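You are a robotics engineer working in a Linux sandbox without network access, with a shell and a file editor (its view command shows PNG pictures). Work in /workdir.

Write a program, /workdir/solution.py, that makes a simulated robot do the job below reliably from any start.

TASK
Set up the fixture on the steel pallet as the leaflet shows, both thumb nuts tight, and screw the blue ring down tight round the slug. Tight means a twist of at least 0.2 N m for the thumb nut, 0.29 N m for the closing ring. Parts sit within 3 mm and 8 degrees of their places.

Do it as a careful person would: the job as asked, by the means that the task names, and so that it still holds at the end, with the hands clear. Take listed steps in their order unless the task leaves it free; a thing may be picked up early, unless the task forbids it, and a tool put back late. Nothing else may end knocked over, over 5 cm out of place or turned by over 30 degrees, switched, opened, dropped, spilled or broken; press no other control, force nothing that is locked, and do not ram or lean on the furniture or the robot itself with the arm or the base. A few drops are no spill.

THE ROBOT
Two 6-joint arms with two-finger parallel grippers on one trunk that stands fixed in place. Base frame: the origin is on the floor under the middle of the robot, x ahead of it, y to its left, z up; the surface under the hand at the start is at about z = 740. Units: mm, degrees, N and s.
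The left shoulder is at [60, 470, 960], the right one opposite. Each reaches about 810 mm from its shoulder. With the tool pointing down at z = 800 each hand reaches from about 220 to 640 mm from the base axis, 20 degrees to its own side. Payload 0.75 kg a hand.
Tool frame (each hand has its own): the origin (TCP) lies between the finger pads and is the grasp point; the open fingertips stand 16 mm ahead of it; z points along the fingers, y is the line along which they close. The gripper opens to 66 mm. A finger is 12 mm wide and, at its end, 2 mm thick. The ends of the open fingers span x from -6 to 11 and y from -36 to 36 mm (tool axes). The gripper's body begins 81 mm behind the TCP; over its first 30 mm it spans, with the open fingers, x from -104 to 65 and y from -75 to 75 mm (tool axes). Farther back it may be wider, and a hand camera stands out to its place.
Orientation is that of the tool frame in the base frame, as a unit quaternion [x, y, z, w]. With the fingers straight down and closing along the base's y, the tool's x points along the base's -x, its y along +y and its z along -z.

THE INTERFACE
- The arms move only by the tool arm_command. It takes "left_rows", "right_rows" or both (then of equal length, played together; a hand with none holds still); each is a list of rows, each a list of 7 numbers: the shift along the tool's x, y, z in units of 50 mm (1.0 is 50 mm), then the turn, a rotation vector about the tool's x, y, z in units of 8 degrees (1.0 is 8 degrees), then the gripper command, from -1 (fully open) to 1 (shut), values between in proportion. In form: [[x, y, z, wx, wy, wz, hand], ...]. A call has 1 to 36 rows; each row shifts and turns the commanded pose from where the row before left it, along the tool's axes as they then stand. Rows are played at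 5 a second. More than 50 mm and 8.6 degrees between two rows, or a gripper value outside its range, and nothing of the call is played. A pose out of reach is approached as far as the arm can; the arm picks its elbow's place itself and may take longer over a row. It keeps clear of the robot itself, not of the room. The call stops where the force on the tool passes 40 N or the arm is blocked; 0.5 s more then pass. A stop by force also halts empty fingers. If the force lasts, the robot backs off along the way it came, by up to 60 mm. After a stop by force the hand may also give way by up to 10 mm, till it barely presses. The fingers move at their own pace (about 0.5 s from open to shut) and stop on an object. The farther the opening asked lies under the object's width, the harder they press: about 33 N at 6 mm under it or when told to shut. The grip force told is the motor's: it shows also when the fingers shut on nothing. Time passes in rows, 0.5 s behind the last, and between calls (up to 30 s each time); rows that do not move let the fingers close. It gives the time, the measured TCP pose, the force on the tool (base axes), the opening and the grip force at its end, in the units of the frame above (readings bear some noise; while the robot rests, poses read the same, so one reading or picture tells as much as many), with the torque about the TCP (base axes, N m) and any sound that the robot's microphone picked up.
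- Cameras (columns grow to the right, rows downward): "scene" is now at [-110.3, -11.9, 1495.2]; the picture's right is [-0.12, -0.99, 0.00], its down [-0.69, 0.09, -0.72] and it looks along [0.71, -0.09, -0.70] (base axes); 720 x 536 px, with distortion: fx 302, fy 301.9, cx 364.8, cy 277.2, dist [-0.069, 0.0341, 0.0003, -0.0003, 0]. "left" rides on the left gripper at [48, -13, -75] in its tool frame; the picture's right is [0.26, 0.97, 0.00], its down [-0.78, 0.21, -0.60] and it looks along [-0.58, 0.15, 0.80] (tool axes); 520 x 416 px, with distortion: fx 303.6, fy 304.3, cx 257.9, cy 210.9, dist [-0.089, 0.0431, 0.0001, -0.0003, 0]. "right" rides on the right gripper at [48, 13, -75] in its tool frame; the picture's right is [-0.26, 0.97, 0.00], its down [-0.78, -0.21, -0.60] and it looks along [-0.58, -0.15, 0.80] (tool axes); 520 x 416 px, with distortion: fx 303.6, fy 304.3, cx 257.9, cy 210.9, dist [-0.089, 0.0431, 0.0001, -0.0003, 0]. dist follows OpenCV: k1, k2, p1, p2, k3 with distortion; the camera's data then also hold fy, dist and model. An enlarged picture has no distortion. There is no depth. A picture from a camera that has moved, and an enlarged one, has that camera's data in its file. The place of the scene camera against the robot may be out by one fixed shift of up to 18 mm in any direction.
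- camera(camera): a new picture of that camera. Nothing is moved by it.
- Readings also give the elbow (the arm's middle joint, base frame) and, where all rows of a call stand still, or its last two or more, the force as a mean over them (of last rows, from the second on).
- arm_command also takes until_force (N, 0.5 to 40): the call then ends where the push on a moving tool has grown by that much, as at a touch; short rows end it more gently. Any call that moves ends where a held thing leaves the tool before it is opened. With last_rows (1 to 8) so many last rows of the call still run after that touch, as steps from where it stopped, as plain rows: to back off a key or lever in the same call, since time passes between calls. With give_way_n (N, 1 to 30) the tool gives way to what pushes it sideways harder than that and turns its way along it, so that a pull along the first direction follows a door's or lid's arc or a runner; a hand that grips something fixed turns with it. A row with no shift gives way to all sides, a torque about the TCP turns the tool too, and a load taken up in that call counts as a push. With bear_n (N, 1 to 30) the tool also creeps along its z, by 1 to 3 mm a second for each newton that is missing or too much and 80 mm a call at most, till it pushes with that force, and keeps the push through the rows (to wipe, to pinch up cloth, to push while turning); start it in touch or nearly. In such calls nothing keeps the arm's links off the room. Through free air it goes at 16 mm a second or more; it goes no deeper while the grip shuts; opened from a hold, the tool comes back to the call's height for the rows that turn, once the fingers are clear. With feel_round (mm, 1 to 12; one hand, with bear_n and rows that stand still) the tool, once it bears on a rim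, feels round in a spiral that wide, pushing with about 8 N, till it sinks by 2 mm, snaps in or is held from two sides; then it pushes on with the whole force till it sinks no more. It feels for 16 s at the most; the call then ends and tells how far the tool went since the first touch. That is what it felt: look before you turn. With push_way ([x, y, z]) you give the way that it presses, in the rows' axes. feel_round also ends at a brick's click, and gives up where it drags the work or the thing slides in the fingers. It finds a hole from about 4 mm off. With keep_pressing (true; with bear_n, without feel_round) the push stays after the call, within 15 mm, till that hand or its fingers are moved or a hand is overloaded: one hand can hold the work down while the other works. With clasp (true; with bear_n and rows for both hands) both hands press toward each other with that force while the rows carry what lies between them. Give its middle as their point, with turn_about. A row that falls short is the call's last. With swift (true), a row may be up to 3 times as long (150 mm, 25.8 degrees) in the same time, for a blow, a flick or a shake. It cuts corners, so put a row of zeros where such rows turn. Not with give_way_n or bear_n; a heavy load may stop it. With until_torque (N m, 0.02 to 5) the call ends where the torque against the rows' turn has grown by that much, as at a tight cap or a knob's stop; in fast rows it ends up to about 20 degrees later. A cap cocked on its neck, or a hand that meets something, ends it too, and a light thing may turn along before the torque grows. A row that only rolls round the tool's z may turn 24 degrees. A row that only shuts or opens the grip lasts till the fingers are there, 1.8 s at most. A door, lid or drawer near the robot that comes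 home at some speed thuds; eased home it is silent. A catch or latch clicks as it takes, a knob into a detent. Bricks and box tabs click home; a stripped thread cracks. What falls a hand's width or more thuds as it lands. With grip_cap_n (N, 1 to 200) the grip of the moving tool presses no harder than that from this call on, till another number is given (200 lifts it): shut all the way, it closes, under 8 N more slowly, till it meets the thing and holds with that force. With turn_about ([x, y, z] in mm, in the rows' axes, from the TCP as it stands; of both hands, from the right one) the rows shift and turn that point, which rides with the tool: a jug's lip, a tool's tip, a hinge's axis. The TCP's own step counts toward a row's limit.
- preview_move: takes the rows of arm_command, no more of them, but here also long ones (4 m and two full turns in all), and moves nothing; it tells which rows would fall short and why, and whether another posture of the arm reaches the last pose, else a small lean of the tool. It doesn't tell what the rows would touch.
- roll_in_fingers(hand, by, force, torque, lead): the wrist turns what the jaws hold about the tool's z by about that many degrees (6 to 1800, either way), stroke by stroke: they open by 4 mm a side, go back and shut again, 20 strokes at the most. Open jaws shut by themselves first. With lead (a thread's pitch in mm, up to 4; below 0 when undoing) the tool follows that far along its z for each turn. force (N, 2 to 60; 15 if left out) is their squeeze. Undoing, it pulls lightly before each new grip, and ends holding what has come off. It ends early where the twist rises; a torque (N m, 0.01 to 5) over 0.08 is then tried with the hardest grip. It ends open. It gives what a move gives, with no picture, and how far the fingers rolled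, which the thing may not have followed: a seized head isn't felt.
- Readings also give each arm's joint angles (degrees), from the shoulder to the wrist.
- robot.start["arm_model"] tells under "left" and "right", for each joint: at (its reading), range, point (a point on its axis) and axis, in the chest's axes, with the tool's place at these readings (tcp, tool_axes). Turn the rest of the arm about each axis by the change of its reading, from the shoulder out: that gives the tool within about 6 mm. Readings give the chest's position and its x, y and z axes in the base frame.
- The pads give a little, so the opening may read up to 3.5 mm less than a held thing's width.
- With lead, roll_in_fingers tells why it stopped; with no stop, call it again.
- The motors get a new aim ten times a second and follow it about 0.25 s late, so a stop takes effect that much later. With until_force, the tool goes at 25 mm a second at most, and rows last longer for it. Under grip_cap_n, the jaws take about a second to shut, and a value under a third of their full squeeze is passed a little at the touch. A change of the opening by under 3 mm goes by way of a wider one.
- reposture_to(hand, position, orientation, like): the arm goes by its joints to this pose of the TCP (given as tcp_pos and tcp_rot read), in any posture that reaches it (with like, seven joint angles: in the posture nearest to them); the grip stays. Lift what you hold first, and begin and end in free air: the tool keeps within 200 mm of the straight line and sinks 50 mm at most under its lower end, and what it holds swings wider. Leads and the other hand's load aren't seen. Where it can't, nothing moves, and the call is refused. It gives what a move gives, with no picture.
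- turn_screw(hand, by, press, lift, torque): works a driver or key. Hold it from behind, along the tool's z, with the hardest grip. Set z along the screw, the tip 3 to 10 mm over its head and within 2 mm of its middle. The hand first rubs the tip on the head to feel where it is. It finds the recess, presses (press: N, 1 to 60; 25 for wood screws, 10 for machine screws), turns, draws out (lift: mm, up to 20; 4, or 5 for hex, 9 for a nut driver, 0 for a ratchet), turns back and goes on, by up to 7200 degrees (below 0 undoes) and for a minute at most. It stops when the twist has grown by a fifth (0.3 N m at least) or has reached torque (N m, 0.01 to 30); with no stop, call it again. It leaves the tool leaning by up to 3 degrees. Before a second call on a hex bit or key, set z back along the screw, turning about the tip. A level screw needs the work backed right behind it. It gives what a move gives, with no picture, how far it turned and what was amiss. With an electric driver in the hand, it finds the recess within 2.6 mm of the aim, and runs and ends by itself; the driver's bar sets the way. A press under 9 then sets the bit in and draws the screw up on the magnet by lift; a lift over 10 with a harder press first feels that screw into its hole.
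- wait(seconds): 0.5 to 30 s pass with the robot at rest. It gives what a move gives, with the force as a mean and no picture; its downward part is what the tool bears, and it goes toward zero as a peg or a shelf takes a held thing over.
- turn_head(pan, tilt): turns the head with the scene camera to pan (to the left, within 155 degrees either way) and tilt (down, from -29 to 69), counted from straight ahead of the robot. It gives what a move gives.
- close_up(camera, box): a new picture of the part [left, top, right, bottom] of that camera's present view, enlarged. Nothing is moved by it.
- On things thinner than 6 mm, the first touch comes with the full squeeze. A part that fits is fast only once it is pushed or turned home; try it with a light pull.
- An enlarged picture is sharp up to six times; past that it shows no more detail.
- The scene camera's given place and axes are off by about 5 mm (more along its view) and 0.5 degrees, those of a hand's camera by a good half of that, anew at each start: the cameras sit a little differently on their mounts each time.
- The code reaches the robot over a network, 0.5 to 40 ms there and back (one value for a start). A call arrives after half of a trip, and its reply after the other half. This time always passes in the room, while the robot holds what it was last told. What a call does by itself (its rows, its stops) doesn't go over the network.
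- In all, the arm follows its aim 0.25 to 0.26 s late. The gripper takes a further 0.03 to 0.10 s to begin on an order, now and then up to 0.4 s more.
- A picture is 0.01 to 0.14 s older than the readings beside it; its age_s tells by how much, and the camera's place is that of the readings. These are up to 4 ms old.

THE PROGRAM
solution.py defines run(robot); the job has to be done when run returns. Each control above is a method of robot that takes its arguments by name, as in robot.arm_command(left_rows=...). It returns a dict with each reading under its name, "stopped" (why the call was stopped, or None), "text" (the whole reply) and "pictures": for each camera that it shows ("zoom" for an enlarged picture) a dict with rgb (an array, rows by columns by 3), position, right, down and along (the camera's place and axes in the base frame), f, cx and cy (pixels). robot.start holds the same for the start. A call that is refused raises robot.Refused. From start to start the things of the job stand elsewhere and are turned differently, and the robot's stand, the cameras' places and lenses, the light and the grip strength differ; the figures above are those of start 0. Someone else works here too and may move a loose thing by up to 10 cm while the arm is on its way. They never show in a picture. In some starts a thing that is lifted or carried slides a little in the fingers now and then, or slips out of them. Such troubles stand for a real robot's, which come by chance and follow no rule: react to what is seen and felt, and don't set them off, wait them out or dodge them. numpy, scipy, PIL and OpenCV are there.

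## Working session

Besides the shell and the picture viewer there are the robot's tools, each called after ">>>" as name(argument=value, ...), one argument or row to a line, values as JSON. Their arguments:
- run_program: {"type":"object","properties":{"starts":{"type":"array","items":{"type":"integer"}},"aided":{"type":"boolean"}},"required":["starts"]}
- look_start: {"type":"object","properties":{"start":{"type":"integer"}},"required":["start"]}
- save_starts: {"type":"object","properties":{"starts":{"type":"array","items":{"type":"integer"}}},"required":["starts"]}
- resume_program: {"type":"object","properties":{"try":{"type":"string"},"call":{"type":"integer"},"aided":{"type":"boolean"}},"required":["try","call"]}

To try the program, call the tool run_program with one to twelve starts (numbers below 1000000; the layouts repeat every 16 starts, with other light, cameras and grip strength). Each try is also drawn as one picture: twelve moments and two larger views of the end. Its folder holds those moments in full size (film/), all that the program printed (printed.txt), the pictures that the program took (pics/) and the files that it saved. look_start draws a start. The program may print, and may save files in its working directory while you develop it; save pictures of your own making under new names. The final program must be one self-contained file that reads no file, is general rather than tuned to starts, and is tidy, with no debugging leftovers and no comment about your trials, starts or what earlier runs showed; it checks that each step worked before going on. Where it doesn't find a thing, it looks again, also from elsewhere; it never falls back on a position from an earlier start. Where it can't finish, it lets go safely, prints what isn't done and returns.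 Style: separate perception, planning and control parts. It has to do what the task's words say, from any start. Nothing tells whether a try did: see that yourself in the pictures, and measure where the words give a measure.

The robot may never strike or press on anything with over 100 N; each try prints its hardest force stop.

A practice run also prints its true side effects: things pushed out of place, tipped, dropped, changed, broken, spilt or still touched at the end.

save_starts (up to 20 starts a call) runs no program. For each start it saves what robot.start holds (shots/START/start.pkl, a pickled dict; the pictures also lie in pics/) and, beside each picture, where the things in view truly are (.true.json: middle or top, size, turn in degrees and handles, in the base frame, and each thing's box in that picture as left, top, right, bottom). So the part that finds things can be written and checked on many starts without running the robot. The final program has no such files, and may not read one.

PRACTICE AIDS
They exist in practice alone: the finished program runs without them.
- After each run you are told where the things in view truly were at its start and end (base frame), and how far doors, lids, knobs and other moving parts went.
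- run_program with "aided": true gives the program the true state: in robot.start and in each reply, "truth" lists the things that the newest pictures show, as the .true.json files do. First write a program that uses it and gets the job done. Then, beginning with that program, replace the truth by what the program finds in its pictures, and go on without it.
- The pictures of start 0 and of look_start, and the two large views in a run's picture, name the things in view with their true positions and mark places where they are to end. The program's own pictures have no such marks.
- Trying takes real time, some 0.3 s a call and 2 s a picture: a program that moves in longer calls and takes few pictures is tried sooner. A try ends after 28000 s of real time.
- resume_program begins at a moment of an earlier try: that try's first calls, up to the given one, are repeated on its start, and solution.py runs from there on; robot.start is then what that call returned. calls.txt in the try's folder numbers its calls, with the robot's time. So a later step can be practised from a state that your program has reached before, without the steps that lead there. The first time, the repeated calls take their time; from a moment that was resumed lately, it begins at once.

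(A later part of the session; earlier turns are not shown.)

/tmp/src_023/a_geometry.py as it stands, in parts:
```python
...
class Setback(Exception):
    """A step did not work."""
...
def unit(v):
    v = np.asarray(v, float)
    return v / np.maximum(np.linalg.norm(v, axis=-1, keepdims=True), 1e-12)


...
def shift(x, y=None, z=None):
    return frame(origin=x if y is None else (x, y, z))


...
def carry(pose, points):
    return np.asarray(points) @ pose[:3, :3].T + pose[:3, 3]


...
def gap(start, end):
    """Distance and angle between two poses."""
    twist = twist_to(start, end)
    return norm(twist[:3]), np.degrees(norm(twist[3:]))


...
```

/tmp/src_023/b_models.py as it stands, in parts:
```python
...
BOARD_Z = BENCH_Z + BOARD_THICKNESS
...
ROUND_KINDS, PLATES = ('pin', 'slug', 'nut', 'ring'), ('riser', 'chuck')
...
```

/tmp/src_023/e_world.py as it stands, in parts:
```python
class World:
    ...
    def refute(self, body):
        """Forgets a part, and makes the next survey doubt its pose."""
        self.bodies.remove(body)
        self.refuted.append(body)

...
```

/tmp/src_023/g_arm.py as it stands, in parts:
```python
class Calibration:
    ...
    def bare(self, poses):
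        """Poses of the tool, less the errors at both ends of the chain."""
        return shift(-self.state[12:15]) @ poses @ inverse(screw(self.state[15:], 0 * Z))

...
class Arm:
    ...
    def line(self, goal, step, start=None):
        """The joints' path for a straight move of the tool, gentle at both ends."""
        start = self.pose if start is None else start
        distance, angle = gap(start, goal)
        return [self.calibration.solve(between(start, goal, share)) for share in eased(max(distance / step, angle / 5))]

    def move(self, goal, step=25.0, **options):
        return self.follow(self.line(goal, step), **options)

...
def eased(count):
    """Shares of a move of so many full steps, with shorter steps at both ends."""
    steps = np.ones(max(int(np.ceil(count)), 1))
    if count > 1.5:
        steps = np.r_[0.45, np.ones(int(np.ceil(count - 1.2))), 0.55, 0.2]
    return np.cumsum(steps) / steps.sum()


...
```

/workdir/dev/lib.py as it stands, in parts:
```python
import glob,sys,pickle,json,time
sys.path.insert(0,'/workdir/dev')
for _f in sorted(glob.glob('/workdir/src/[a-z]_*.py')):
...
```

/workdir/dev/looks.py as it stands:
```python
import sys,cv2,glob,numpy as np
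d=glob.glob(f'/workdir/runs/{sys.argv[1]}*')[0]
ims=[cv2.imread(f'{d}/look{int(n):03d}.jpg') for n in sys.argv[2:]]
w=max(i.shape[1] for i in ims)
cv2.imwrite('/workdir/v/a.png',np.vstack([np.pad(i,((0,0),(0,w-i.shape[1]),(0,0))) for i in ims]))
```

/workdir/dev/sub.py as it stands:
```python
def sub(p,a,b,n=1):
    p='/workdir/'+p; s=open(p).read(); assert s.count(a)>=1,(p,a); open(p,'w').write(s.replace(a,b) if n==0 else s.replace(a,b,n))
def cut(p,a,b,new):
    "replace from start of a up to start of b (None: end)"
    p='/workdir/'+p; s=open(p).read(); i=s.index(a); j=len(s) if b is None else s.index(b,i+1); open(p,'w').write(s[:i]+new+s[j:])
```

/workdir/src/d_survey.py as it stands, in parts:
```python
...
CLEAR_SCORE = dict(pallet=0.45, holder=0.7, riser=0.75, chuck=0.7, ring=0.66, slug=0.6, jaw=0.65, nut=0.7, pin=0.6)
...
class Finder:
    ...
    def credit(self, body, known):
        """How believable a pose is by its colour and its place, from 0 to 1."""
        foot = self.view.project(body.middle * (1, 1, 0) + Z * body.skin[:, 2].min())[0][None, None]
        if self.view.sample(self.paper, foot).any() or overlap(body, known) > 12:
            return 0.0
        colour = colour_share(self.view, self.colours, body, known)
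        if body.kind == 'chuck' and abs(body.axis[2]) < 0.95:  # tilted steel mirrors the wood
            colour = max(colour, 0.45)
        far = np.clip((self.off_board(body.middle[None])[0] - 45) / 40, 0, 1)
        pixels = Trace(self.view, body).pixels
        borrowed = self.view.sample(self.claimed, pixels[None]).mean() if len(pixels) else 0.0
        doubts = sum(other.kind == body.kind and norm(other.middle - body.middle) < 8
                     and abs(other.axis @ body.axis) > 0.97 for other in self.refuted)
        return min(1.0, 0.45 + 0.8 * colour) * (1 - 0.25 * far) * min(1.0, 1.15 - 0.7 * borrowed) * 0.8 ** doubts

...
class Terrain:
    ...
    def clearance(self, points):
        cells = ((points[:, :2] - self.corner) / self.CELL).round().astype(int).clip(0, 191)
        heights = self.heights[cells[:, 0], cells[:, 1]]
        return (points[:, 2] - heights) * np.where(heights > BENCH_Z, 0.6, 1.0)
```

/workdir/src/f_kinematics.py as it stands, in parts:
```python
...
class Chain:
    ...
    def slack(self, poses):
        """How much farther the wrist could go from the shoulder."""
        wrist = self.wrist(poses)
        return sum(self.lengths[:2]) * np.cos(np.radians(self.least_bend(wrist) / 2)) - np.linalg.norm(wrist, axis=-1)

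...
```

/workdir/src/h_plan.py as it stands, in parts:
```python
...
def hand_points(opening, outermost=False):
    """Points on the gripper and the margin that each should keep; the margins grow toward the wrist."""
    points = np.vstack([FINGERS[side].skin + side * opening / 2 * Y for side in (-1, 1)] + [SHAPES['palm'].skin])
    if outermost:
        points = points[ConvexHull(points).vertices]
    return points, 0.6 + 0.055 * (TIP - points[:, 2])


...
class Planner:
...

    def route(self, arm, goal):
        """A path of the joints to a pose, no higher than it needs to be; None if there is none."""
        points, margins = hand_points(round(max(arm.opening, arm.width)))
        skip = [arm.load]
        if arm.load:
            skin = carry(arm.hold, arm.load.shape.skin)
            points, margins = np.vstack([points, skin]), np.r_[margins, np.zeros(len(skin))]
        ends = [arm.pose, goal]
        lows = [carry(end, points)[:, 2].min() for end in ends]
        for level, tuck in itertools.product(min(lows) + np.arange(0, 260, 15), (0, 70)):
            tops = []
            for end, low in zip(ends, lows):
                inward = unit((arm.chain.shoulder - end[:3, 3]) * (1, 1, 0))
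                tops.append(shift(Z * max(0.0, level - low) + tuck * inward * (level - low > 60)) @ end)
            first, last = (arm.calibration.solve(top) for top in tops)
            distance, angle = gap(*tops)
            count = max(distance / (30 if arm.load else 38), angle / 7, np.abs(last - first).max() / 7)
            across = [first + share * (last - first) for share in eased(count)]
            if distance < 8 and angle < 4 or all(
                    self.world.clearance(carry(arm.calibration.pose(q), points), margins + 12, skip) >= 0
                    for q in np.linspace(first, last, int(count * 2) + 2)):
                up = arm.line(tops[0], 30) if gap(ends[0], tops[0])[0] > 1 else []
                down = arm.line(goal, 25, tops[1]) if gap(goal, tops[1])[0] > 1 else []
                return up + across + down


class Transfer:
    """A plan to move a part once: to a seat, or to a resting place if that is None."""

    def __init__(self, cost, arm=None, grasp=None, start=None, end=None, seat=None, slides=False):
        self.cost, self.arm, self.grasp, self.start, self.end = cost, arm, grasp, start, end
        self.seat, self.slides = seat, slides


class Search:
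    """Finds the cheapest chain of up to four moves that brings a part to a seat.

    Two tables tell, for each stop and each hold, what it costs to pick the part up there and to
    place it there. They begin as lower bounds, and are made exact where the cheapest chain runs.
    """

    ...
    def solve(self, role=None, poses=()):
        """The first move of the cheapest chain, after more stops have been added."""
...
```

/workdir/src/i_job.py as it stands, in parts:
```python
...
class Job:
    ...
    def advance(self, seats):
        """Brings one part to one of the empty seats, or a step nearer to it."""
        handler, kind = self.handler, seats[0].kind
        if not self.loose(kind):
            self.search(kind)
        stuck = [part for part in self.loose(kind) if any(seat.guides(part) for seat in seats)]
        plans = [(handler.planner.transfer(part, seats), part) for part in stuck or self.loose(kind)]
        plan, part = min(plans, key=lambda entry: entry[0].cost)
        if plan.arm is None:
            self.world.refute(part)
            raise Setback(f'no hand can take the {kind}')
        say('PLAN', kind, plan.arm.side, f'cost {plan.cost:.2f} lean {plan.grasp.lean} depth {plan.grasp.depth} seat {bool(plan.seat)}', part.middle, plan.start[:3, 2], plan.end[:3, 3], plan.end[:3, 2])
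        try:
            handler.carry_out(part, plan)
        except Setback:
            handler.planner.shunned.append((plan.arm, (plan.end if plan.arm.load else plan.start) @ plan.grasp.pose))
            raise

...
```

>>> run_program(
  starts=[32,35,36,37],
  aided=true,
)

```text
start 32: the program ran to its end; ended at 627 s after 383 calls; force stops 0; side effects: none; picture: runs/025_start32/film.png
truly, at the start (base frame, mm): dowel pin middle [330.0, -83.0, 778.0], turned 179.0 degrees; dowel pin middle [284.0, 174.0, 778.0], turned 12.0 degrees; riser plate middle [395.0, 135.0, 765.0], turned -90.0 degrees; chuck body middle [541.0, 228.0, 775.0], turned -93.0 degrees; soft jaw middle [400.0, -185.0, 777.0], turned -90.0 degrees; soft jaw middle [400.0, -260.0, 777.0], turned -90.0 degrees; slim aluminium slug middle [534.0, -77.0, 787.0], turned 17.0 degrees; thumb nut middle [533.0, -345.0, 748.0], turned 95.0 degrees; thumb nut middle [487.0, -65.0, 766.0], turned 14.0 degrees; closing ring middle [445.0, -339.0, 765.0], turned 173.0 degrees; steel pallet middle [400.0, -50.0, 792.0], turned -90.0 degrees; fixture kit board middle [410.0, -50.0, 759.0], turned -90.0 degrees; knurled collet nut middle [490.0, 330.0, 752.0], turned 90.0 degrees; white banded end mill middle [509.0, 399.0, 781.0], turned -90.0 degrees; knurled collet nut middle [556.0, 330.0, 752.0], turned 90.0 degrees
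truly, at the end (base frame, mm): dowel pin middle [400.0, -12.0, 784.0], turned -79.0 degrees; riser plate middle [401.0, -51.0, 787.0], turned 90.0 degrees; chuck body middle [400.0, -50.0, 812.0], turned 90.0 degrees; soft jaw middle [410.0, -49.0, 825.0], turned -90.0 degrees; soft jaw middle [408.0, -145.0, 778.0], turned 20.0 degrees; slim aluminium slug middle [534.0, -77.0, 787.0], turned 17.0 degrees; thumb nut middle [400.0, -112.0, 822.0], turned 80.0 degrees; thumb nut middle [400.0, 12.0, 822.0], turned 44.0 degrees; closing ring middle [445.0, -340.0, 765.0], turned 173.0 degrees; white banded end mill middle [509.0, 399.0, 781.0], turned -90.0 degrees; yellow collet middle [509.0, 451.0, 760.0], turned -90.0 degrees; yellow banded spot drill middle [557.0, 399.0, 781.0], turned -90.0 degrees; blue collet middle [557.0, 451.0, 760.0], turned -90.0 degrees; knurled collet nut middle [490.0, 330.0, 752.0], turned 90.0 degrees; red banded ball mill middle [605.0, 399.0, 781.0], turned -90.0 degrees; red collet middle [605.0, 451.0, 760.0], turned -90.0 degrees
Trying again, because the pin slipped out of the fingers.
Trying again, because the riser slipped out of the fingers.
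Trying again, because the chuck slipped out of the fingers.
Trying again, because the jaw slipped out of the fingers.
Trying again, because the jaw is not where it was.
Trying again, because the jaw is not where it was.
Trying again, because the jaw is not where it was.
FAILED the jaw is not where it was
Giving up, because the jaw is not where it was.
Not done: a soft jaw is not in place; the slug is not in place; the ring is not in place.
real 637 cpu 167

start 35: the program ran to its end; ended at 608 s after 422 calls; force stops 0; side effects: none; picture: runs/025_start35/film.png
truly, at the start (base frame, mm): dowel pin middle [308.0, 190.0, 778.0], turned 180.0 degrees; dowel pin middle [443.0, -64.0, 778.0], turned 172.0 degrees; riser plate middle [409.0, 323.0, 765.0], turned -99.0 degrees; chuck body middle [555.0, 125.0, 776.0], turned -80.0 degrees; soft jaw middle [400.0, -85.0, 777.0], turned -90.0 degrees; soft jaw middle [400.0, -160.0, 777.0], turned -90.0 degrees; slim aluminium slug middle [295.0, 109.0, 787.0], turned -135.0 degrees; thumb nut middle [536.0, -202.0, 766.0], turned 107.0 degrees; thumb nut middle [452.0, -105.0, 766.0], turned 51.0 degrees; closing ring middle [294.0, 3.0, 773.0], turned -180.0 degrees; steel pallet middle [400.0, 50.0, 792.0], turned -90.0 degrees; fixture kit board middle [410.0, 50.0, 759.0], turned -90.0 degrees; knurled collet nut middle [490.0, 430.0, 752.0], turned 90.0 degrees; white banded end mill middle [509.0, 499.0, 781.0], turned -90.0 degrees; knurled collet nut middle [556.0, 430.0, 752.0], turned 90.0 degrees; yellow banded spot drill middle [557.0, 499.0, 781.0], turned -90.0 degrees
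truly, at the end (base frame, mm): dowel pin middle [400.0, 88.0, 784.0], turned 158.0 degrees; dowel pin middle [401.0, 12.0, 784.0], turned -145.0 degrees; riser plate middle [401.0, 50.0, 787.0], turned 90.0 degrees; chuck body middle [401.0, 50.0, 812.0], turned -90.0 degrees; soft jaw middle [411.0, 51.0, 825.0], turned -89.0 degrees; soft jaw middle [343.0, -61.0, 777.0], turned 45.0 degrees; slim aluminium slug middle [295.0, 109.0, 787.0], turned -135.0 degrees; thumb nut middle [400.0, -12.0, 822.0], turned 123.0 degrees; thumb nut middle [400.0, 112.0, 822.0], turned 115.0 degrees; closing ring middle [294.0, 3.0, 773.0], turned -180.0 degrees; white banded end mill middle [509.0, 499.0, 781.0], turned -90.0 degrees; knurled collet nut middle [490.0, 430.0, 752.0], turned 90.0 degrees; yellow collet middle [509.0, 551.0, 760.0], turned -90.0 degrees; yellow banded spot drill middle [557.0, 499.0, 781.0], turned -90.0 degrees; knurled collet nut middle [556.0, 430.0, 752.0], turned 90.0 degrees; blue collet middle [557.0, 551.0, 760.0], turned -90.0 degrees
Trying again, because the pin slipped out of the fingers.
Trying again, because the nut slipped out of the fingers.
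Trying again, because the nut is not where it was.
Trying again, because the jaw slipped out of the fingers.
Trying again, because no hand can take the jaw.
Trying again, because the jaw slipped out of the fingers.
FAILED a soft jaw does not get to its place
Giving up, because a soft jaw does not get to its place.
Not done: a soft jaw is not in place; the slug is not in place; the ring is not in place.
real 625 cpu 126

start 36: the program ran to its end; ended at 939 s after 659 calls; force stops 0; side effects: fx ring on the floor; picture: runs/025_start36/film.png
truly, at the start (base frame, mm): dowel pin middle [412.0, 249.0, 778.0], turned 80.0 degrees; dowel pin middle [333.0, 281.0, 778.0], turned 109.0 degrees; riser plate middle [507.0, 227.0, 765.0], turned -84.0 degrees; chuck body middle [635.0, 161.0, 768.0], turned 94.0 degrees; soft jaw middle [450.0, -85.0, 777.0], turned -90.0 degrees; soft jaw middle [450.0, -160.0, 777.0], turned -90.0 degrees; slim aluminium slug middle [397.0, 165.0, 787.0], turned -135.0 degrees; thumb nut middle [605.0, -49.0, 766.0], turned 146.0 degrees; thumb nut middle [446.0, -240.0, 748.0], turned -163.0 degrees; closing ring middle [529.0, -202.0, 773.0], turned -160.0 degrees; steel pallet middle [450.0, 50.0, 792.0], turned -90.0 degrees; fixture kit board middle [460.0, 50.0, 759.0], turned -90.0 degrees; knurled collet nut middle [540.0, 430.0, 752.0], turned 90.0 degrees
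truly, at the end (base frame, mm): dowel pin middle [450.0, 88.0, 784.0], turned 12.0 degrees; dowel pin middle [450.0, 12.0, 784.0], turned 51.0 degrees; riser plate middle [451.0, 50.0, 787.0], turned -90.0 degrees; chuck body middle [451.0, 49.0, 812.0], turned 90.0 degrees; soft jaw middle [461.0, 50.0, 825.0], turned -89.0 degrees; soft jaw middle [440.0, 49.0, 825.0], turned 91.0 degrees; slim aluminium slug middle [451.0, 49.0, 835.0], turned -141.0 degrees; thumb nut middle [450.0, 112.0, 822.0], turned 175.0 degrees; thumb nut middle [450.0, -12.0, 822.0], turned -150.0 degrees; closing ring middle [462.0, -329.0, 15.0], turned 173.0 degrees; white banded end mill middle [559.0, 499.0, 781.0], turned -90.0 degrees; knurled collet nut middle [540.0, 430.0, 752.0], turned 90.0 degrees; yellow collet middle [559.0, 551.0, 760.0], turned -90.0 degrees; yellow banded spot drill middle [607.0, 499.0, 781.0], turned -90.0 degrees; blue collet middle [607.0, 551.0, 760.0], turned -90.0 degrees; knurled collet nut middle [606.0, 430.0, 752.0], turned 90.0 degrees
Trying again, because the pin slipped out of the fingers.
Trying again, because the chuck slipped out of the fingers.
Trying again, because the nut slipped out of the fingers.
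Trying again, because the slug slipped out of the fingers.
Trying again, because the ring slipped out of the fingers.
Trying again, because the ring is nowhere to be seen.
Trying again, because the ring is nowhere to be seen.
Trying again, because the ring is nowhere to be seen.
Trying again, because the ring is nowhere to be seen.
Trying again, because the ring is nowhere to be seen.
Trying again, because the ring is nowhere to be seen.
Trying again, because the ring is nowhere to be seen.
FAILED the ring is nowhere to be seen
Giving up, because the ring is nowhere to be seen.
Not done: the ring is not in place.
real 939 cpu 216

start 37: the program ran to its end; ended at 794 s after 573 calls; force stops 0; side effects: none; picture: runs/025_start37/film.png
truly, at the start (base frame, mm): dowel pin middle [362.0, 30.0, 778.0], turned -169.0 degrees; dowel pin middle [417.0, -46.0, 778.0], turned 78.0 degrees; riser plate middle [445.0, 285.0, 765.0], turned -90.0 degrees; chuck body middle [577.0, 253.0, 776.0], turned 85.0 degrees; soft jaw middle [450.0, -35.0, 777.0], turned -90.0 degrees; soft jaw middle [450.0, -110.0, 777.0], turned -90.0 degrees; slim aluminium slug middle [399.0, -142.0, 787.0], turned -51.0 degrees; thumb nut middle [299.0, -103.0, 752.0], turned 42.0 degrees; thumb nut middle [518.0, -152.0, 766.0], turned -25.0 degrees; closing ring middle [608.0, 111.0, 773.0], turned 152.0 degrees; steel pallet middle [450.0, 100.0, 792.0], turned -90.0 degrees; fixture kit board middle [460.0, 100.0, 759.0], turned -90.0 degrees; knurled collet nut middle [540.0, 480.0, 752.0], turned 90.0 degrees
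truly, at the end (base frame, mm): dowel pin middle [451.0, 138.0, 784.0], turned 166.0 degrees; dowel pin middle [451.0, 62.0, 784.0], turned 99.0 degrees; riser plate middle [451.0, 100.0, 787.0], turned -90.0 degrees; chuck body middle [451.0, 100.0, 812.0], turned 90.0 degrees; soft jaw middle [462.0, 99.0, 825.0], turned -91.0 degrees; soft jaw middle [441.0, 99.0, 825.0], turned 93.0 degrees; slim aluminium slug middle [452.0, 99.0, 835.0], turned 5.0 degrees; thumb nut middle [450.0, 162.0, 822.0], turned 41.0 degrees; thumb nut middle [450.0, 38.0, 822.0], turned -31.0 degrees; closing ring middle [686.0, 69.0, 755.0], turned -3.0 degrees; knurled collet nut middle [540.0, 480.0, 752.0], turned 90.0 degrees; white banded end mill middle [559.0, 549.0, 781.0], turned -90.0 degrees; yellow collet middle [559.0, 601.0, 760.0], turned -90.0 degrees; yellow banded spot drill middle [607.0, 549.0, 781.0], turned -90.0 degrees; knurled collet nut middle [606.0, 480.0, 752.0], turned 90.0 degrees; blue collet middle [607.0, 601.0, 760.0], turned -90.0 degrees
Trying again, because the pin is not where it was.
Trying again, because the pin is not where it was.
Trying again, because the riser slipped out of the fingers.
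Trying again, because the riser slipped out of the fingers.
Trying again, because the nut slipped out of the fingers.
Trying again, because the jaw slipped out of the fingers.
Trying again, because the slug slipped out of the fingers.
Trying again, because the ring slipped out of the fingers.
Trying again, because no hand can take the ring.
Trying again, because no hand can take the ring.
Trying again, because the ring is not where it was.
Trying again, because the ring is not where it was.
Trying again, because no hand can take the ring.
Trying again, because the fingers did not close on the ring as they should.
Trying again, because no hand can take the ring.
FAILED no hand can take the ring
Giving up, because no hand can take the ring.
Not done: the ring is not in place.
real 883 cpu 216
```

```bash
cd /workdir; python3 dev/sum.py 025; for r in 32 35; do echo == $r; sed -n '/CHECKPOINT jaw/,$p' runs/025_start$r/log.txt | cut -c1-200; done
```

```text
== 025_start32
pin DROP [the pin slipped out of the fingers] pin. pin pin> pin. riser DROP [the riser slipped out of the fingers] riser. chuck DROP [the chuck slipped out of the fingers] chuck. nut. T1.00 nut. T1.00 jaw DROP [the jaw slipped out of the fingers] jaw. jaw> jaw [the jaw is not where it was] jaw> jaw> [the jaw is not where it was] jaw> jaw [the jaw is not where it was] FAILED
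   tilts []
== 025_start35
pin THUD DROP [the pin slipped out of the fingers] pin. pin. riser. chuck. nut DROP [the nut slipped out of the fingers] nut [the nut is not where it was] nut.. T1.00 nut> nut. T1.00 jaw DROP [the jaw slipped out of the fingers] jaw. [no hand can take the jaw] jaw> [the jaw slipped out of the fingers] jaw> jaw> jaw> jaw> FAILED
   tilts []
== 025_start36
pin THUD DROP [the pin slipped out of the fingers] pin.. pin. riser. chuck> DROP [the chuck slipped out of the fingers] chuck. nut DROP [the nut slipped out of the fingers] nut. T1.00 nut. T1.00 jaw> jaw. jaw> jaw. slug DROP [the slug slipped out of the fingers] slug. ring THUD DROP THUD [the ring slipped out of the fingers] [the ring is nowhere to be seen] [the ring is nowhere to be seen] [the ring is nowhere to be seen] [the ring is nowhere to be seen] [the ring is nowhere to be seen] [the ring is nowhere to be seen] [the ring is nowhere to be seen] FAILED
   tilts []
== 025_start37
pin. pin [the pin is not where it was] pin [the pin is not where it was] pin. riser [the riser slipped out of the fingers] riser DROP [the riser slipped out of the fingers] riser. chuck. nut DROP [the nut slipped out of the fingers] nut.. T1.00 nut nut. T1.00 jaw> jaw. jaw [the jaw slipped out of the fingers] jaw> jaw> jaw. slug> DROP [the slug slipped out of the fingers] slug> slug. ring DROP [the ring slipped out of the fingers] [no hand can take the ring] [no hand can take the ring] ring [the ring is not where it was] ring> [the ring is not where it was] [no hand can take the ring] ring [the fingers did not close on the ring as they should] [no hand can take the ring] FAILED
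   tilts []
== 32
CHECKPOINT jaw 296
PLAN jaw right cost 0.40 lean 0 depth 7 seat True [ 390.56 -266.2   776.9 ] [-0.  0.  1.] [390.7  -55.66 806.  ] [ 0. -0.  1.]
   look41 c299 t430 r d [-0.2  0.   0.2 -0.   0.1 -0.1] q0.85 jaw0.78 0.3s
   look42 c302 t433 r d [-0.2  0.1  0.2  0.   0.  -0.1] q0.83 jaw0.83 0.2s
DROP jaw [ 400.85 -156.21  866.39]
SETBACK the jaw slipped out of the fingers
SURVEY5 c315 9s pallet0.90 holder0.95 ring0.81 slug0.65 jaw0.85 jaw0.59![-20   8  21]t29/41 missing []
PLAN jaw right cost 0.62 lean 0 depth 7 seat True [ 390.46 -190.33  777.  ] [-0.  0.  1.] [390.55 -55.68 806.  ] [ 0. -0.  1.]
   look43 c318 t465 r d [-0.1 -0.3  0.5  0.   0.1  0. ] q0.66 jaw0.83 1.4s
   look44 c321 t469 r d [-0.2 -0.2 -0.1 -0.   0.1 -0. ] q0.65 jaw0.86 1.1s
   look45 c328 t479 r d [ 0.5  0.7 -0.3  0.1 -0.2  0. ] q0.69 chuck0.83 jaw0.82 hold [-0.  -0.3 -0.1  0.2 -0.2  0.1] 1.4s
   look46 c332 t482 r d [-0.2 -0.1 -0.1 -0.  -0.   0. ] q0.67 pallet0.77 chuck0.82 jaw0.81 hold [-0.1 -0.1  0.2  0.   0.1  0.2] 1.2s
   enter jaw miss 0.7 from 3.7 to -9.3 [ 0.02 -0.52] [ 6.   7.2 -1.3]
   sink jaw -1.2 [0.24 0.63] [ 1.8  2.  10.2]
   look47 c341 t494 r d [ 0.2 -0.2 -0.1 -0.   0.  -0. ] q0.68 pallet0.72 riser0.74 chuck0.82 jaw0.72 2.9s
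   gauge -0.5 [0.38 0.41] 0.5 0.72
PLAN jaw right cost 23.55 lean -75 depth 0 seat False [ 376.38 -143.89  797.8 ] [-0.42  0.14  0.9 ] [ 340.59 -235.13  776.1 ] [ 1.  0. -0.]
   look48 c345 t510 r d [ 1.  -0.1  0.4  0.1 -0.2  0. ] q0.64 nut0.57 jaw0.29![-22   7  20]t24/41 0.5s
PLAN jaw right cost 0.71 lean 0 depth 7 seat True [ 425.22 -181.04  798.82] [-0.21  0.09  0.97] [390.6  -55.48 806.  ] [ 0. -0.  1.]
   look49 c350 t524 r d [-1.   0.1 -0.2 -0.   0.1 -0.1] q0.48 jaw0.15![ 27 -30  20]t15/41 0.3s
SETBACK the jaw is not where it was
SURVEY6 c358 13s pallet0.90 holder0.95 ring0.80 slug0.64 jaw0.60![-21   7  19]t28/41 missing []
PLAN jaw right cost 15.21 lean -75 depth 0 seat False [ 377.68 -144.12  797.83] [-0.43  0.19  0.88] [ 340.59 -235.13  776.1 ] [ 1.  0. -0.]
   look50 c361 t556 r d [-0.7  0.7 -1.7  0.2  0.1 -0.3] q0.62 nut0.46 jaw0.36![-21   7  20]t23/41 1.5s
PLAN jaw right cost 13.10 lean -105 depth 7 seat False [ 425.85 -197.64  798.65] [ 0.41 -0.26 -0.88] [ 340.59 -235.13  776.1 ] [ 1.  0. -0.]
   look51 c365 t573 r d [ 0.8 -0.6  1.4 -0.3 -0.2  0.1] q0.55 jaw0.15![ 27 -47  20]t149/41 0.8s
SETBACK the jaw is not where it was
SURVEY7 c373 11s pallet0.90 holder0.95 ring0.80 slug0.64 jaw0.60![-21   7  19]t28/41 missing []
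PLAN jaw right cost 15.19 lean -75 depth 0 seat False [ 377.63 -144.13  797.81] [-0.43  0.2   0.88] [ 340.59 -235.13  776.1 ] [ 1.  0. -0.]
   look52 c376 t602 r d [-0.8  0.3 -1.1 -0.   0.3 -0.1] q0.62 nut0.46 jaw0.29![-20   6  20]t28/41 1.5s
PLAN jaw right cost 1.35 lean 0 depth 7 seat True [ 423.69 -192.3   797.98] [-0.41  0.28  0.87] [390.62 -55.5  806.  ] [ 0. -0.  1.]
   look53 c381 t618 r d [ 2.2 -2.1  0.2 -0.2 -0.2  0.3] q0.54 jaw0.24![ 25 -41  19]t30/41 0.5s
SETBACK the jaw is not where it was
FAILED the jaw is not where it was
== 35
CHECKPOINT jaw 278
PLAN jaw right cost 3.25 lean 27 depth 7 seat True [ 404.91 -158.24  776.96] [-0. -0.  1.] [405.86  52.17 806.  ] [-0. -0.  1.]
   look40 c282 t358 r d [-0.9  0.1 -0.5  0.2  0.3 -0. ] q0.86 jaw0.91 0.3s
   look41 c285 t361 r d [-0.1  0.2  0.3  0.  -0.1  0. ] q0.92 jaw0.95 0.2s
DROP jaw [408.14 -25.74 869.53]
SETBACK the jaw slipped out of the fingers
SURVEY5 c298 6s pallet0.95 holder0.95 ring0.72 slug0.72 jaw0.72 jaw0.75 missing []
PLAN jaw left cost 2.76 lean -27 depth 7 seat True [404.49 -83.01 777.  ] [ 0. -0.  1.] [405.78  52.15 806.  ] [-0. -0.  1.]
   look42 c301 t396 l d [-1.  -0.1  0.9 -0.   0.2 -0.2] q0.82 jaw0.84 jaw0.86 0.5s
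   look43 c304 t400 l d [-0.1  0.1 -0.7  0.1  0.1  0. ] q0.86 jaw0.87 jaw0.90 0.3s
   look44 c314 t411 l d [ 0.5 -0.3  0.2 -0.  -0.1 -0. ] q0.82 chuck0.87 jaw0.86 hold [-0.1  0.6  0.2 -0.6  0.2 -1. ] 1.1s
   look45 c318 t414 l d [ 0.   0.1 -0.   0.   0.   0. ] q0.83 pallet0.93 chuck0.87 jaw0.86 hold [ 0.  -0.  -0.   0.   0.3 -0.1] 1.0s
   enter jaw miss 0.8 from 4.3 to -7.0 [0.96 0.25] [0.  1.  1.3]
   sink jaw 0.8 [ 1.76 -0.85] [ 0.2 -1.3  4.7]
   look46 c327 t425 l d [-0.2 -0.5 -0.1  0.   0.  -0. ] q0.79 pallet0.83 riser0.95 chuck0.85 jaw0.56![0 0 0]t3/0 1.0s
   gauge -0.1 [ 0.55 -0.04] 0.6 0.74
SETBACK no hand can take the jaw
SURVEY6 c335 5s pallet0.95 holder0.95 ring0.72 slug0.72 jaw0.67![-7  2  7]t114/90 missing []
PLAN jaw right cost 21.55 lean -132 depth 7 seat False [381.92 -65.82 774.03] [-0.34  0.85 -0.41] [ 364.9  -122.17  796.  ] [ 0.  0. -1.]
   look47 c338 t451 r d [ 0.8 -1.2 -1.7  0.1  0.1  0.2] q0.71 jaw0.54![-6  2  7]t116/90 1.4s
   look48 c341 t455 r d [ 0.1  0.4  0.5  0.1 -0.1 -0. ] q0.71 jaw0.47![-5  1  7]t113/90 0.9s
   look49 c349 t469 r d [-0.1 -0.  -0.9 -0.1  0.1 -0.1] q0.89 jaw0.38![4 0 3]t172/158 hold [ 0.7 -0.4 -0.9  0.4  7.7 -1. ] 1.5s
SETBACK the jaw slipped out of the fingers
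SURVEY7 c360 5s pallet0.95 holder0.95 ring0.72 slug0.72 jaw0.85 missing []
PLAN jaw right cost 20.27 lean -165 depth 7 seat False [ 392.82 -133.93  777.06] [ 0.01  0.01 -1.  ] [ 322.07 -161.92  796.  ] [ 0.  0. -1.]
   look50 c363 t496 r d [-0.  -0.2  1.5  0.1  0.1 -0.2] q0.91 jaw0.87 0.3s
   look51 c366 t498 r d [-0.2 -0.2  0.   0.   0.1 -0. ] q0.80 jaw0.79 0.2s
   look52 c373 t505 r d [-0.1  1.   1.5  0.2 -0.1  0.1] q0.80 jaw0.79 hold [ 0.1 -0.1  0.2 -0.4  0.4 -0.4] 0.5s
PLAN jaw right cost 13.97 lean -132 depth 7 seat False [ 314.02 -166.66  777.  ] [ 0.  0. -1.] [ 389.97 -136.84  776.1 ] [-0.86  0.51 -0.  ]
   look53 c382 t521 r d [-0.2  0.5  0.  -0.1 -0.1 -0.1] q0.89 jaw0.94 0.3s
   look54 c385 t524 r d [ 0.4  0.4 -0.3  0.1 -0.1 -0. ] q0.91 jaw0.94 0.2s
   look55 c391 t535 r d [ 0.7 -1.7 -2.7 -0.3 -0.1  0. ] q0.66 jaw0.91 hold [-0.1 -0.3 -0.3 -0.9 -0.   0.1] 1.2s
PLAN jaw left cost 6.40 lean 42 depth 7 seat False [ 372.74 -126.89  766.05] [-0.86  0.51 -0.  ] [375.43 192.75 758.  ] [-0. -0.  1.]
   look56 c401 t558 l d [ 0.1  0.4 -0.5  0.1  0.  -0. ] q0.58 jaw0.39 0.5s
PLAN jaw right cost 9.06 lean 48 depth 3 seat False [ 372.96 -129.4   765.16] [-0.86  0.5   0.  ] [353.92 -67.13 758.  ] [-0. -0.  1.]
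   look57 c406 t578 r d [-0.3  0.5  1.5 -0.   0.1  0.3] q0.88 jaw0.92 0.4s
   look58 c409 t582 r d [-0.1 -0.2 -0.3 -0.1  0.  -0. ] q0.90 jaw0.92 0.2s
   look59 c415 t592 r d [-1.1 -0.5 -1.2 -0.2  0.4 -0.1] q0.79 jaw0.86 hold [ 0.2 -0.1 -0.6 -0.5  0.3  0.4] 1.2s
FAILED a soft jaw does not get to its place
```

```bash
cd /workdir; cat > dev/drops.py <<'EOF'
import glob,pickle,re,numpy as np,sys
np.set_printoptions(precision=0,suppress=True)
for f in sorted(glob.glob('/workdir/runs/0[1-9]*/log.pkl')):
    try: R=pickle.load(open(f,'rb'))['rec']
    except Exception: continue
    for i,(n,kw,r) in enumerate(R):
        if r.get('stopped') and 'left the tool' in r['stopped']:
            s='left' if 'left_rows' in kw else 'right'
            j=max(k for k in range(i) if R[k][1].get('grip_cap_n') and s+'_rows' in R[k][1])
            p0,p=np.array(R[j][2][s+'_tcp_pos']),np.array(r[s+'_tcp_pos'])
            print(f.split('/')[-2],'w%.0f'%R[j][2][s+'_gripper_width'],'calls',i-j,'dt %.1f'%(r['t']-R[j][2]['t']),'moved',p-p0,re.findall(r'row \d+',r['text']),len(kw[s+'_rows']))
EOF
python3 dev/drops.py; python3 dev/looks.py 025_start32 48 50 52
```

```text
017_start14 w25 calls 1 dt 7.4 moved [ 7. -2. -4.] ['row 17'] 18
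017_start14 w25 calls 1 dt 2.1 moved [-23. -15.  -1.] ['row 5'] 18
017_start14 w4 calls 2 dt 2.9 moved [29. 28. 25.] ['row 7'] 10
017_start14 w25 calls 1 dt 7.0 moved [-3. 10.  0.] ['row 18'] 18
017_start14 w23 calls 12 dt 10.5 moved [ 8. -7.  2.] ['row 1'] 1
021_start15 w35 calls 1 dt 2.5 moved [-0.  3. 89.] ['row 8'] 36
021_start2 w25 calls 1 dt 2.8 moved [-28.  14.  83.] ['row 10'] 34
024_start27 w46 calls 2 dt 5.7 moved [ -71. -142.   90.] ['row 14'] 22
024_start27 w25 calls 1 dt 3.0 moved [ 2.  4. 99.] ['row 9'] 32
025_start37 w56 calls 1 dt 2.3 moved [-0.  2. 19.] ['row 7'] 7
025_start37 w34 calls 1 dt 2.3 moved [  1.   3. 109.] ['row 8'] 19
025_start37 w57 calls 1 dt 2.7 moved [-11.  -2. 124.] ['row 9'] 11
```

View /workdir/v/a.png

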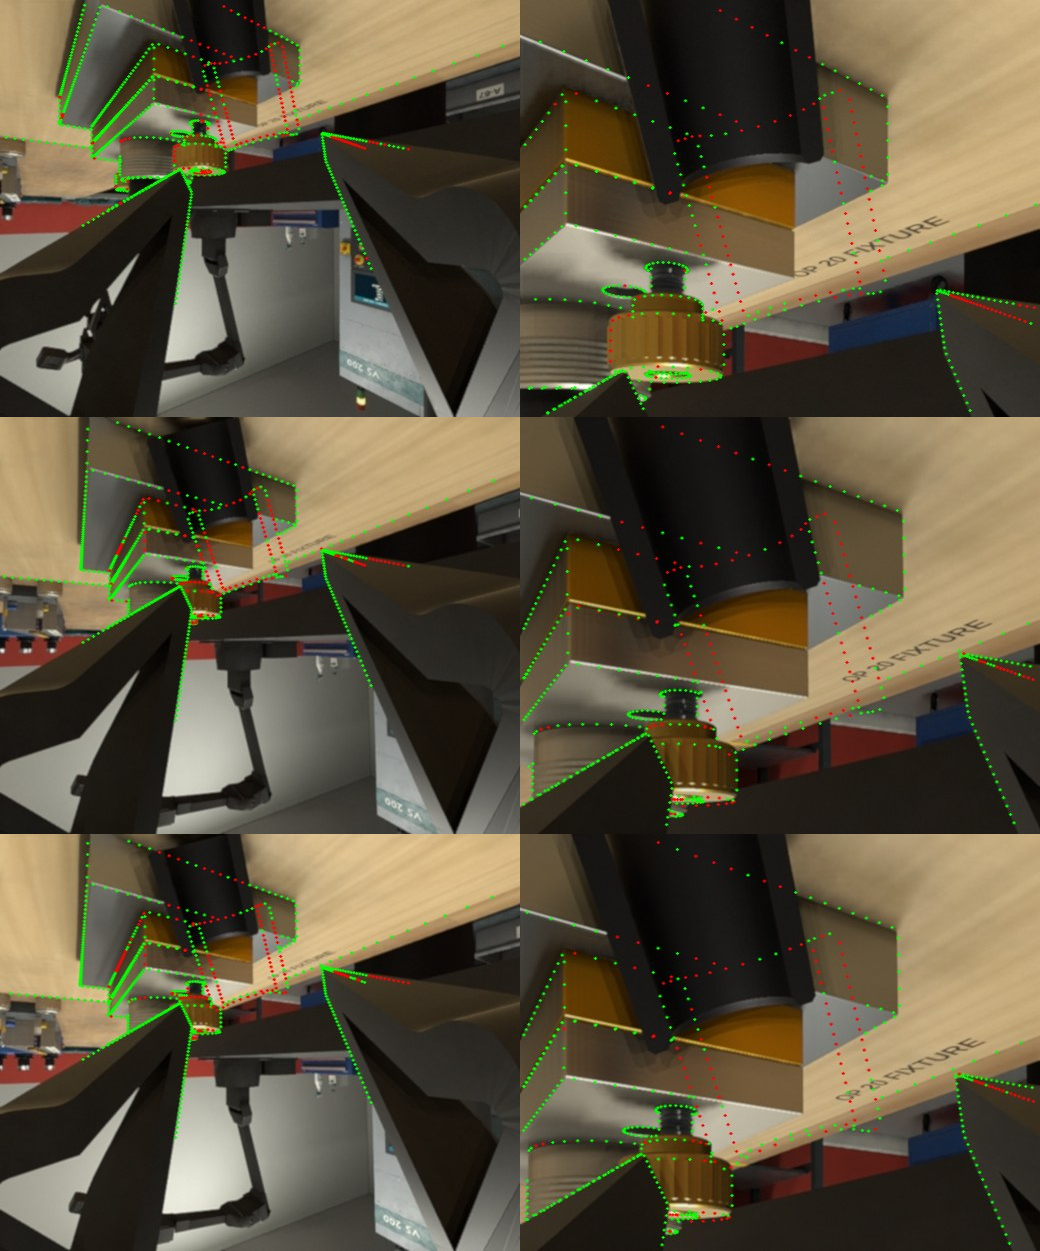

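```bash
cd /workdir; sed -n '/CHECKPOINT ring/,$p' runs/025_start37/log.txt | cut -c1-190; echo; sed -n '1,/CHECKPOINT riser/p' runs/025_start37/log.txt | cut -c1-190 | tail -22; echo; sed -n '1,/CHECKPOINT riser/p' runs/025_start32/log.txt | cut -c1-190 | tail -22
```

```text
CHECKPOINT ring 489
PLAN ring left cost 1.27 lean -27 depth 7 seat True [608.31 120.49 772.89] [ 0.01 -0.    1.  ] [450.62 109.43 818.  ] [-0. -0.  1.]
   look74 c492 t669 l d [ 0.2  0.1 -0.9  0.   0.   0. ] q0.79 ring0.86 0.3s
   look75 c495 t672 l d [ 0.   0.   0.2 -0.   0.   0. ] q0.89 ring0.93 0.1s
   CALL 499 arm_command {} | t: 678.3 / left joints allow a turn about the tool's z of: [180.0, -160.0] / stopped in row 9 (left hand): the held thing left the tool; the commanded pose is no
DROP ring [596.17 118.62 896.81]
SETBACK the ring slipped out of the fingers
SURVEY9 c509 4s pallet0.89 holder0.96 ring0.80 missing []
SETBACK no hand can take the ring
SURVEY10 c515 4s pallet0.89 holder0.96 ring0.80 missing []
SETBACK no hand can take the ring
SURVEY11 c521 5s pallet0.89 holder0.96 ring0.59![-18  -3  14]t96/180 missing []
PLAN ring left cost 6.00 lean 48 depth 5 seat True [664.98 118.55 769.91] [-0.99 -0.14 -0.1 ] [450.51 109.4  818.  ] [-0. -0.  1.]
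   look76 c524 t716 l d [-0.2 -0.1 -0.2 -0.1 -0.1 -0.1] q0.35 ring0.29![-18  -3  14]t95/180 0.4s
SETBACK the ring is not where it was
SURVEY12 c532 4s pallet0.89 holder0.96 ring0.54![-17  -3  14]t132/180 missing []
PLAN ring left cost 18.97 lean -165 depth 7 seat False [666.48 118.38 770.09] [ 0.73 -0.14 -0.67] [439.28 310.05 788.  ] [-0.  0. -1.]
   look77 c535 t740 l d [-5.2 -2.4  8.6 -0.8 -0.8 -0.1] q0.47 ring0.43![-17  -3  14]t134/180 0.3s
SETBACK the ring is not where it was
SURVEY13 c543 5s pallet0.89 holder0.96 ring0.81 missing []
SETBACK no hand can take the ring
SURVEY14 c549 5s pallet0.89 holder0.96 ring0.50![-20  -2  17]t52/180 missing []
PLAN ring left cost 3.55 lean 35 depth 7 seat True [663.72 119.16 772.11] [-0.73 -0.3   0.61] [450.51 109.4  818.  ] [-0. -0.  1.]
   look78 c552 t769 l d [-6.5 -1.1  3.3  0.8 -0.6 -1.3] q0.50 ring0.54![-19  -2  17]t53/180 0.4s
   look79 c555 t774 l d [-0.8  0.8 -0.7 -0.3 -0.2 -0.2] q0.51 ring0.51![-18  -3  17]t53/180 0.2s
SETBACK the fingers did not close on the ring as they should
SURVEY15 c573 5s pallet0.89 holder0.96 ring0.84 missing []
SETBACK no hand can take the ring
FAILED no hand can take the ring

   enter pin miss 0.6 from 2.4 to -6.5 [-0.48  0.22] [0.3 1.2 1.6]
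   sink pin -0.1 [0.11 0.12] [-2.   0.3  4.1]
   look5 c44 t53 l d [-0.1  0.1 -0.1 -0.   0.   0. ] q0.72 pallet0.86 pin0.76 0.6s
   gauge 0.1 [-0.06  0.03] 0.4 0.76
PLAN pin left cost 0.16 lean -5 depth 7 seat True [446.7   53.59 799.79] [-0.  0.  1.] [450.42  71.57 764.  ] [-0. -0.  1.]
   look6 c47 t58 l d [-1.  -0.5 -0.1  0.   0.1 -0.1] q0.74 pin0.36![ -3 -94  15]t0/0 0.4s
SETBACK the pin is not where it was
SURVEY2 c55 5s pallet0.89 holder0.96 riser0.91 chuck0.81 ring0.74 jaw0.81 jaw0.75 nut0.76 slug0.68 nut0.77 pin0.57![ -4 -94  15]t0/0 missing []
PLAN pin left cost 0.20 lean -5 depth 7 seat True [446.09  53.23 799.7 ] [ 0. -0.  1.] [450.35  71.41 764.  ] [-0. -0.  1.]
   look7 c58 t74 l d [ 0.5  0.1 -0.  -0.  -0.1  0. ] q0.73 pin0.47![ -5 -94  15]t0/0 0.8s
SETBACK the pin is not where it was
SURVEY3 c66 5s pallet0.89 holder0.96 riser0.91 chuck0.81 ring0.74 jaw0.81 jaw0.75 nut0.76 slug0.68 nut0.77 pin0.57 missing []
PLAN pin left cost 0.75 lean -20 depth 7 seat True [418.06 -36.63 778.  ] [ 0. -0.  1.] [450.35  71.41 764.  ] [-0. -0.  1.]
   look8 c69 t92 l d [ 0.1 -0.1 -0.1 -0.  -0.1 -0. ] q0.76 jaw0.78 pin0.80 0.8s
   look9 c72 t95 l d [ 0.  -0.  -0.4  0.   0.   0. ] q0.73 jaw0.76 pin0.82 0.2s
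   look10 c80 t104 l d [-0.6 -0.1 -0.2  0.1  0.   0. ] q0.81 pallet0.89 pin0.87 hold [-1.1 -0.3 -0.1  0.8 -0.6 -0.5] 0.7s
   look11 c84 t107 l d [ 0.2  0.2  0.2  0.   0.  -0. ] q0.81 pallet0.84 pin0.85 hold [ 0.1  0.  -0.   0.   0.2  0. ] 0.5s
   enter pin miss 0.6 from 4.1 to -8.1 [0.24 0.31] [-0.9 -0.4  1.2]
   sink pin 0.1 [ 0.84 -0.33] [-2.   1.3  8.8]
   look12 c95 t118 l d [ 0.  -0.  -0.1  0.   0.  -0. ] q0.80 pallet0.82 pin0.78 0.5s
   gauge -0.2 [ 0.66 -0.42] 0.4 0.78
CHECKPOINT riser 95

   look6 c54 t72 l d [0.1 0.1 0.3 0.  0.1 0. ] q0.69 pallet0.81 pin0.89 hold [ 0.1 -0.  -0.   0.   0.1  0. ] 0.6s
   enter pin miss 0.7 from 4.1 to -4.1 [ 0.4  -0.29] [-1.2  2.7  2.1]
   sink pin 4.2 [ 0.52 -0.82] [-1.3  1.6  4.5]
   sink pin 1.1 [ 0.61 -0.79] [-0.4  1.4  2.6]
   look7 c73 t95 l d [ 0.2  0.   0.1 -0.   0.   0. ] q0.72 pallet0.84 pin0.70 0.7s
   gauge 0.8 [ 0.32 -0.52] 0.2 0.70
PLAN pin right cost 6.34 lean 48 depth 0.5 seat True [321.91 -48.75 764.51] [-0.52  0.85  0.09] [390.61 -93.7  764.  ] [ 0. -0.  1.]
   look8 c77 t106 r d [-0.2  2.1 -1.7  0.1  0.1  0.1] q0.68 pin0.56![0 1 1]t86/90 1.0s
PLAN pin right cost 11.63 lean -90 depth 0.5 seat False [322.35 -48.83 764.63] [-0.49  0.87  0.06] [ 399.6  -295.12  763.  ] [ 1.  0. -0.]
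   look9 c81 t123 r d [ 1.4 -1.2  1.2  0.1 -0.1  0.2] q0.74 pin0.63![0 0 0]t95/90 0.4s
   look10 c84 t127 r d [-0.4 -0.1 -0.3 -0.  -0.   0. ] q0.72 pin0.67![0 0 1]t96/90 0.2s
   look11 c97 t146 r d [-0.1  0.8 -0.1  0.1  0.1 -0.2] q0.85 jaw0.92 pin0.85 hold [ 0.3 -0.  -0.9  0.1  1.6  0.2] 0.5s
PLAN pin right cost 5.48 lean -48 depth 0.5 seat True [ 420.21 -294.    763.  ] [ 1.  0. -0.] [390.61 -93.7  764.  ] [ 0. -0.  1.]
   look12 c105 t158 r d [-0.4  0.1  0.   0.   0.2  0.1] q0.76 jaw0.72 pin0.70 0.3s
   look13 c108 t161 r d [ 0.1  0.1 -0.1  0.  -0.  -0. ] q0.75 jaw0.84 pin0.67 0.2s
   look14 c115 t173 r d [ 0.9  0.   0.1 -0.   0.1  0. ] q0.69 pallet0.86 pin0.75 hold [ 0.2 -0.2  0.3  0.1  0.  -0. ] 1.3s
   look15 c119 t176 r d [ 0.  -0.1  0.1 -0.  -0.  -0. ] q0.70 pallet0.89 pin0.81 hold [ 0.1  0.  -0.1 -0.   0.3  0.1] 0.6s
   enter pin miss 0.8 from 2.6 to -6.8 [0.41 0.13] [-1.2 -2.5  1.3]
   sink pin -0.2 [ 0.26 -0.33] [-1.5 -1.5  5.1]
   look16 c131 t189 r d [-0.2  0.2  0.1  0.1  0.   0. ] q0.72 pallet0.85 pin0.84 0.6s
   gauge 0.2 [ 0.4 -0.2] 0.2 0.84
CHECKPOINT riser 131
```

```bash
cd /workdir; cat > /tmp/ed7.py <<'EOF'
import sys; sys.path.insert(0,'/workdir/dev')
from sub import *
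cut('src/h_plan.py','    def route(self, arm, goal):','class Transfer:','''    def route(self, arm, goal):
        """A path of the joints to a pose, no higher than it needs to be; None if there is none."""
        points, margins = hand_points(round(max(arm.opening, arm.width)))
        if arm.load:
            skin = carry(arm.hold, arm.load.shape.skin)
            points, margins = np.vstack([points, skin]), np.r_[margins, np.full(len(skin), 6.0 * (arm.load.kind in PLATES))]

        def is_free(pose):
            return self.world.clearance(carry(pose, points), margins + 12, [arm.load]) >= 0

        ends = [arm.pose, goal]
        lows = [carry(end, points)[:, 2].min() for end in ends]
        for level, tuck in itertools.product(min(lows) + np.arange(0, 260, 15), (0, 70)):
            tops = []
            for end, low in zip(ends, lows):
                inward = unit((arm.chain.shoulder - end[:3, 3]) * (1, 1, 0))
                tops.append(shift(Z * max(0.0, level - low) + tuck * inward * (level - low > 60)) @ end)
            distance, angle = gap(*tops)
            joints = np.linspace(*map(arm.calibration.solve, tops), int(max(distance / 14, angle / 3.5)) + 2)
            crossing = [arm.calibration.pose(q) for q in joints]
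            if distance < 8 and angle < 4 or all(map(is_free, crossing)):
                if arm.load and not tuck:
                    crossing = self.lowered(arm, crossing, ends, is_free)
                up = arm.line(crossing[0], 30) if gap(ends[0], crossing[0])[0] > 1 else []
                down = arm.line(goal, 25, crossing[-1]) if gap(goal, crossing[-1])[0] > 1 else []
                return up + arm.through(crossing, 26 if arm.load else 38) + down

    @staticmethod
    def lowered(arm, crossing, ends, is_free):
        """A level crossing, lowered wherever there is room, so that a load has little way to fall."""
        spare = np.zeros(len(crossing))
        for k, pose in enumerate(crossing):
            for drop in range(6, int(pose[2, 3] - min(end[2, 3] for end in ends)), 6):
                lower = shift(-drop * Z) @ pose
                if arm.chain.slack(arm.calibration.bare(lower)) < 2 or not is_free(lower):
                    break
                spare[k] = drop
        for k, end in zip((0, -1), ends):
            spare[k] = min(spare[k], max(0.0, crossing[k][2, 3] - end[2, 3]))
        along = np.cumsum([0.0] + [gap(a, b)[0] for a, b in zip(crossing, crossing[1:])])
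        drops = (spare + 2.0 * (np.abs(along - along[:, None]) - 16).clip(0)).min(1)
        return [shift(-drop * Z) @ pose for drop, pose in zip(drops, crossing)]


''')
sub('src/g_arm.py','''    def move(self, goal, step=25.0, **options):''','''    def through(self, poses, step):
        """The joints' path through poses that lie close together, at an even pace."""
        joints = np.array([self.calibration.solve(pose) for pose in poses])
        gaps = np.array([gap(a, b) for a, b in zip(poses, poses[1:])]) / (step, 7)
        rows = np.cumsum(np.r_[0, np.c_[gaps, np.abs(np.diff(joints, axis=0)) / 7].max(1)])
        return list(np.array([np.interp(eased(rows[-1]) * rows[-1], rows, joint) for joint in joints.T]).T)

    def move(self, goal, step=25.0, **options):''')
sub('src/d_survey.py','''        return min(1.0, 0.45 + 0.8 * colour) * (1 - 0.25 * far) * min(1.0, 1.15 - 0.7 * borrowed) * 0.8 ** doubts''','''        doubts += body.skin[:, 2].min() > BOARD_Z + 10
        return min(1.0, 0.45 + 0.8 * colour) * (1 - 0.25 * far) * min(1.0, 1.15 - 0.7 * borrowed) * 0.8 ** doubts''')
sub('src/i_job.py','''            self.world.refute(part)
            raise Setback(f'no hand''','''            if part.seen < CLEAR_SCORE[kind] + 0.05:
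                self.world.refute(part)
            raise Setback(f'no hand''')
EOF
python3 /tmp/ed7.py; cat > dev/t29.py <<'EOF'
from t21 import *
from plot import *
EOF
sed -n 1,30p dev/plot.py
```

```text
import cv2,numpy as np
COL=[(255,0,0),(0,0,255),(0,160,0),(0,140,255),(200,0,200),(0,0,0),(150,150,0)]
def panel(series,w=520,h=330,title='',lines=True):
    im=np.full((h,w,3),255,np.uint8); A=np.vstack([np.c_[x,y] for x,y in series]); lo,hi=A.min(0),A.max(0); sp=np.maximum(hi-lo,1e-6); lo=lo-.05*sp; sp=sp*1.1
    f=lambda x,y:(int(40+(x-lo[0])/sp[0]*(w-45)),int(h-20-(y-lo[1])/sp[1]*(h-25)))
    for ax in (0,1):
        st=10**np.floor(np.log10(sp[ax]/4)); st*=1 if sp[ax]/st<9 else 2 if sp[ax]/st<18 else 5
        for v in np.arange(np.ceil(lo[ax]/st)*st,lo[ax]+sp[ax],st):
            a,b=(f(v,lo[1]),f(v,lo[1]+sp[1])) if ax==0 else (f(lo[0],v),f(lo[0]+sp[0],v))
            cv2.line(im,a,b,(225,225,225)); cv2.putText(im,f'{v:.3g}' if abs(v)>1e-9 else '0',(a[0]-12,h-5) if ax==0 else (0,a[1]+4),0,.35,(0,0,0))
    for k,(x,y) in enumerate(series):
        p=[f(a,b) for a,b in zip(x,y)]; l=lines[k] if isinstance(lines,(list,tuple)) else lines
        for i,a in enumerate(p):
            cv2.circle(im,a,2 if l else 3,COL[k%7],-1,cv2.LINE_AA)
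            if l and i: cv2.line(im,p[i-1],a,COL[k%7],1,cv2.LINE_AA)
    cv2.putText(im,title,(50,15),0,.5,(0,0,0)); return im
def grid(ps,n,path='/workdir/v/a.png'):
    ps=ps+[np.full_like(ps[0],255)]*(-len(ps)%n); cv2.imwrite(path,np.vstack([np.hstack(ps[i:i+n]) for i in range(0,len(ps),n)]))
```

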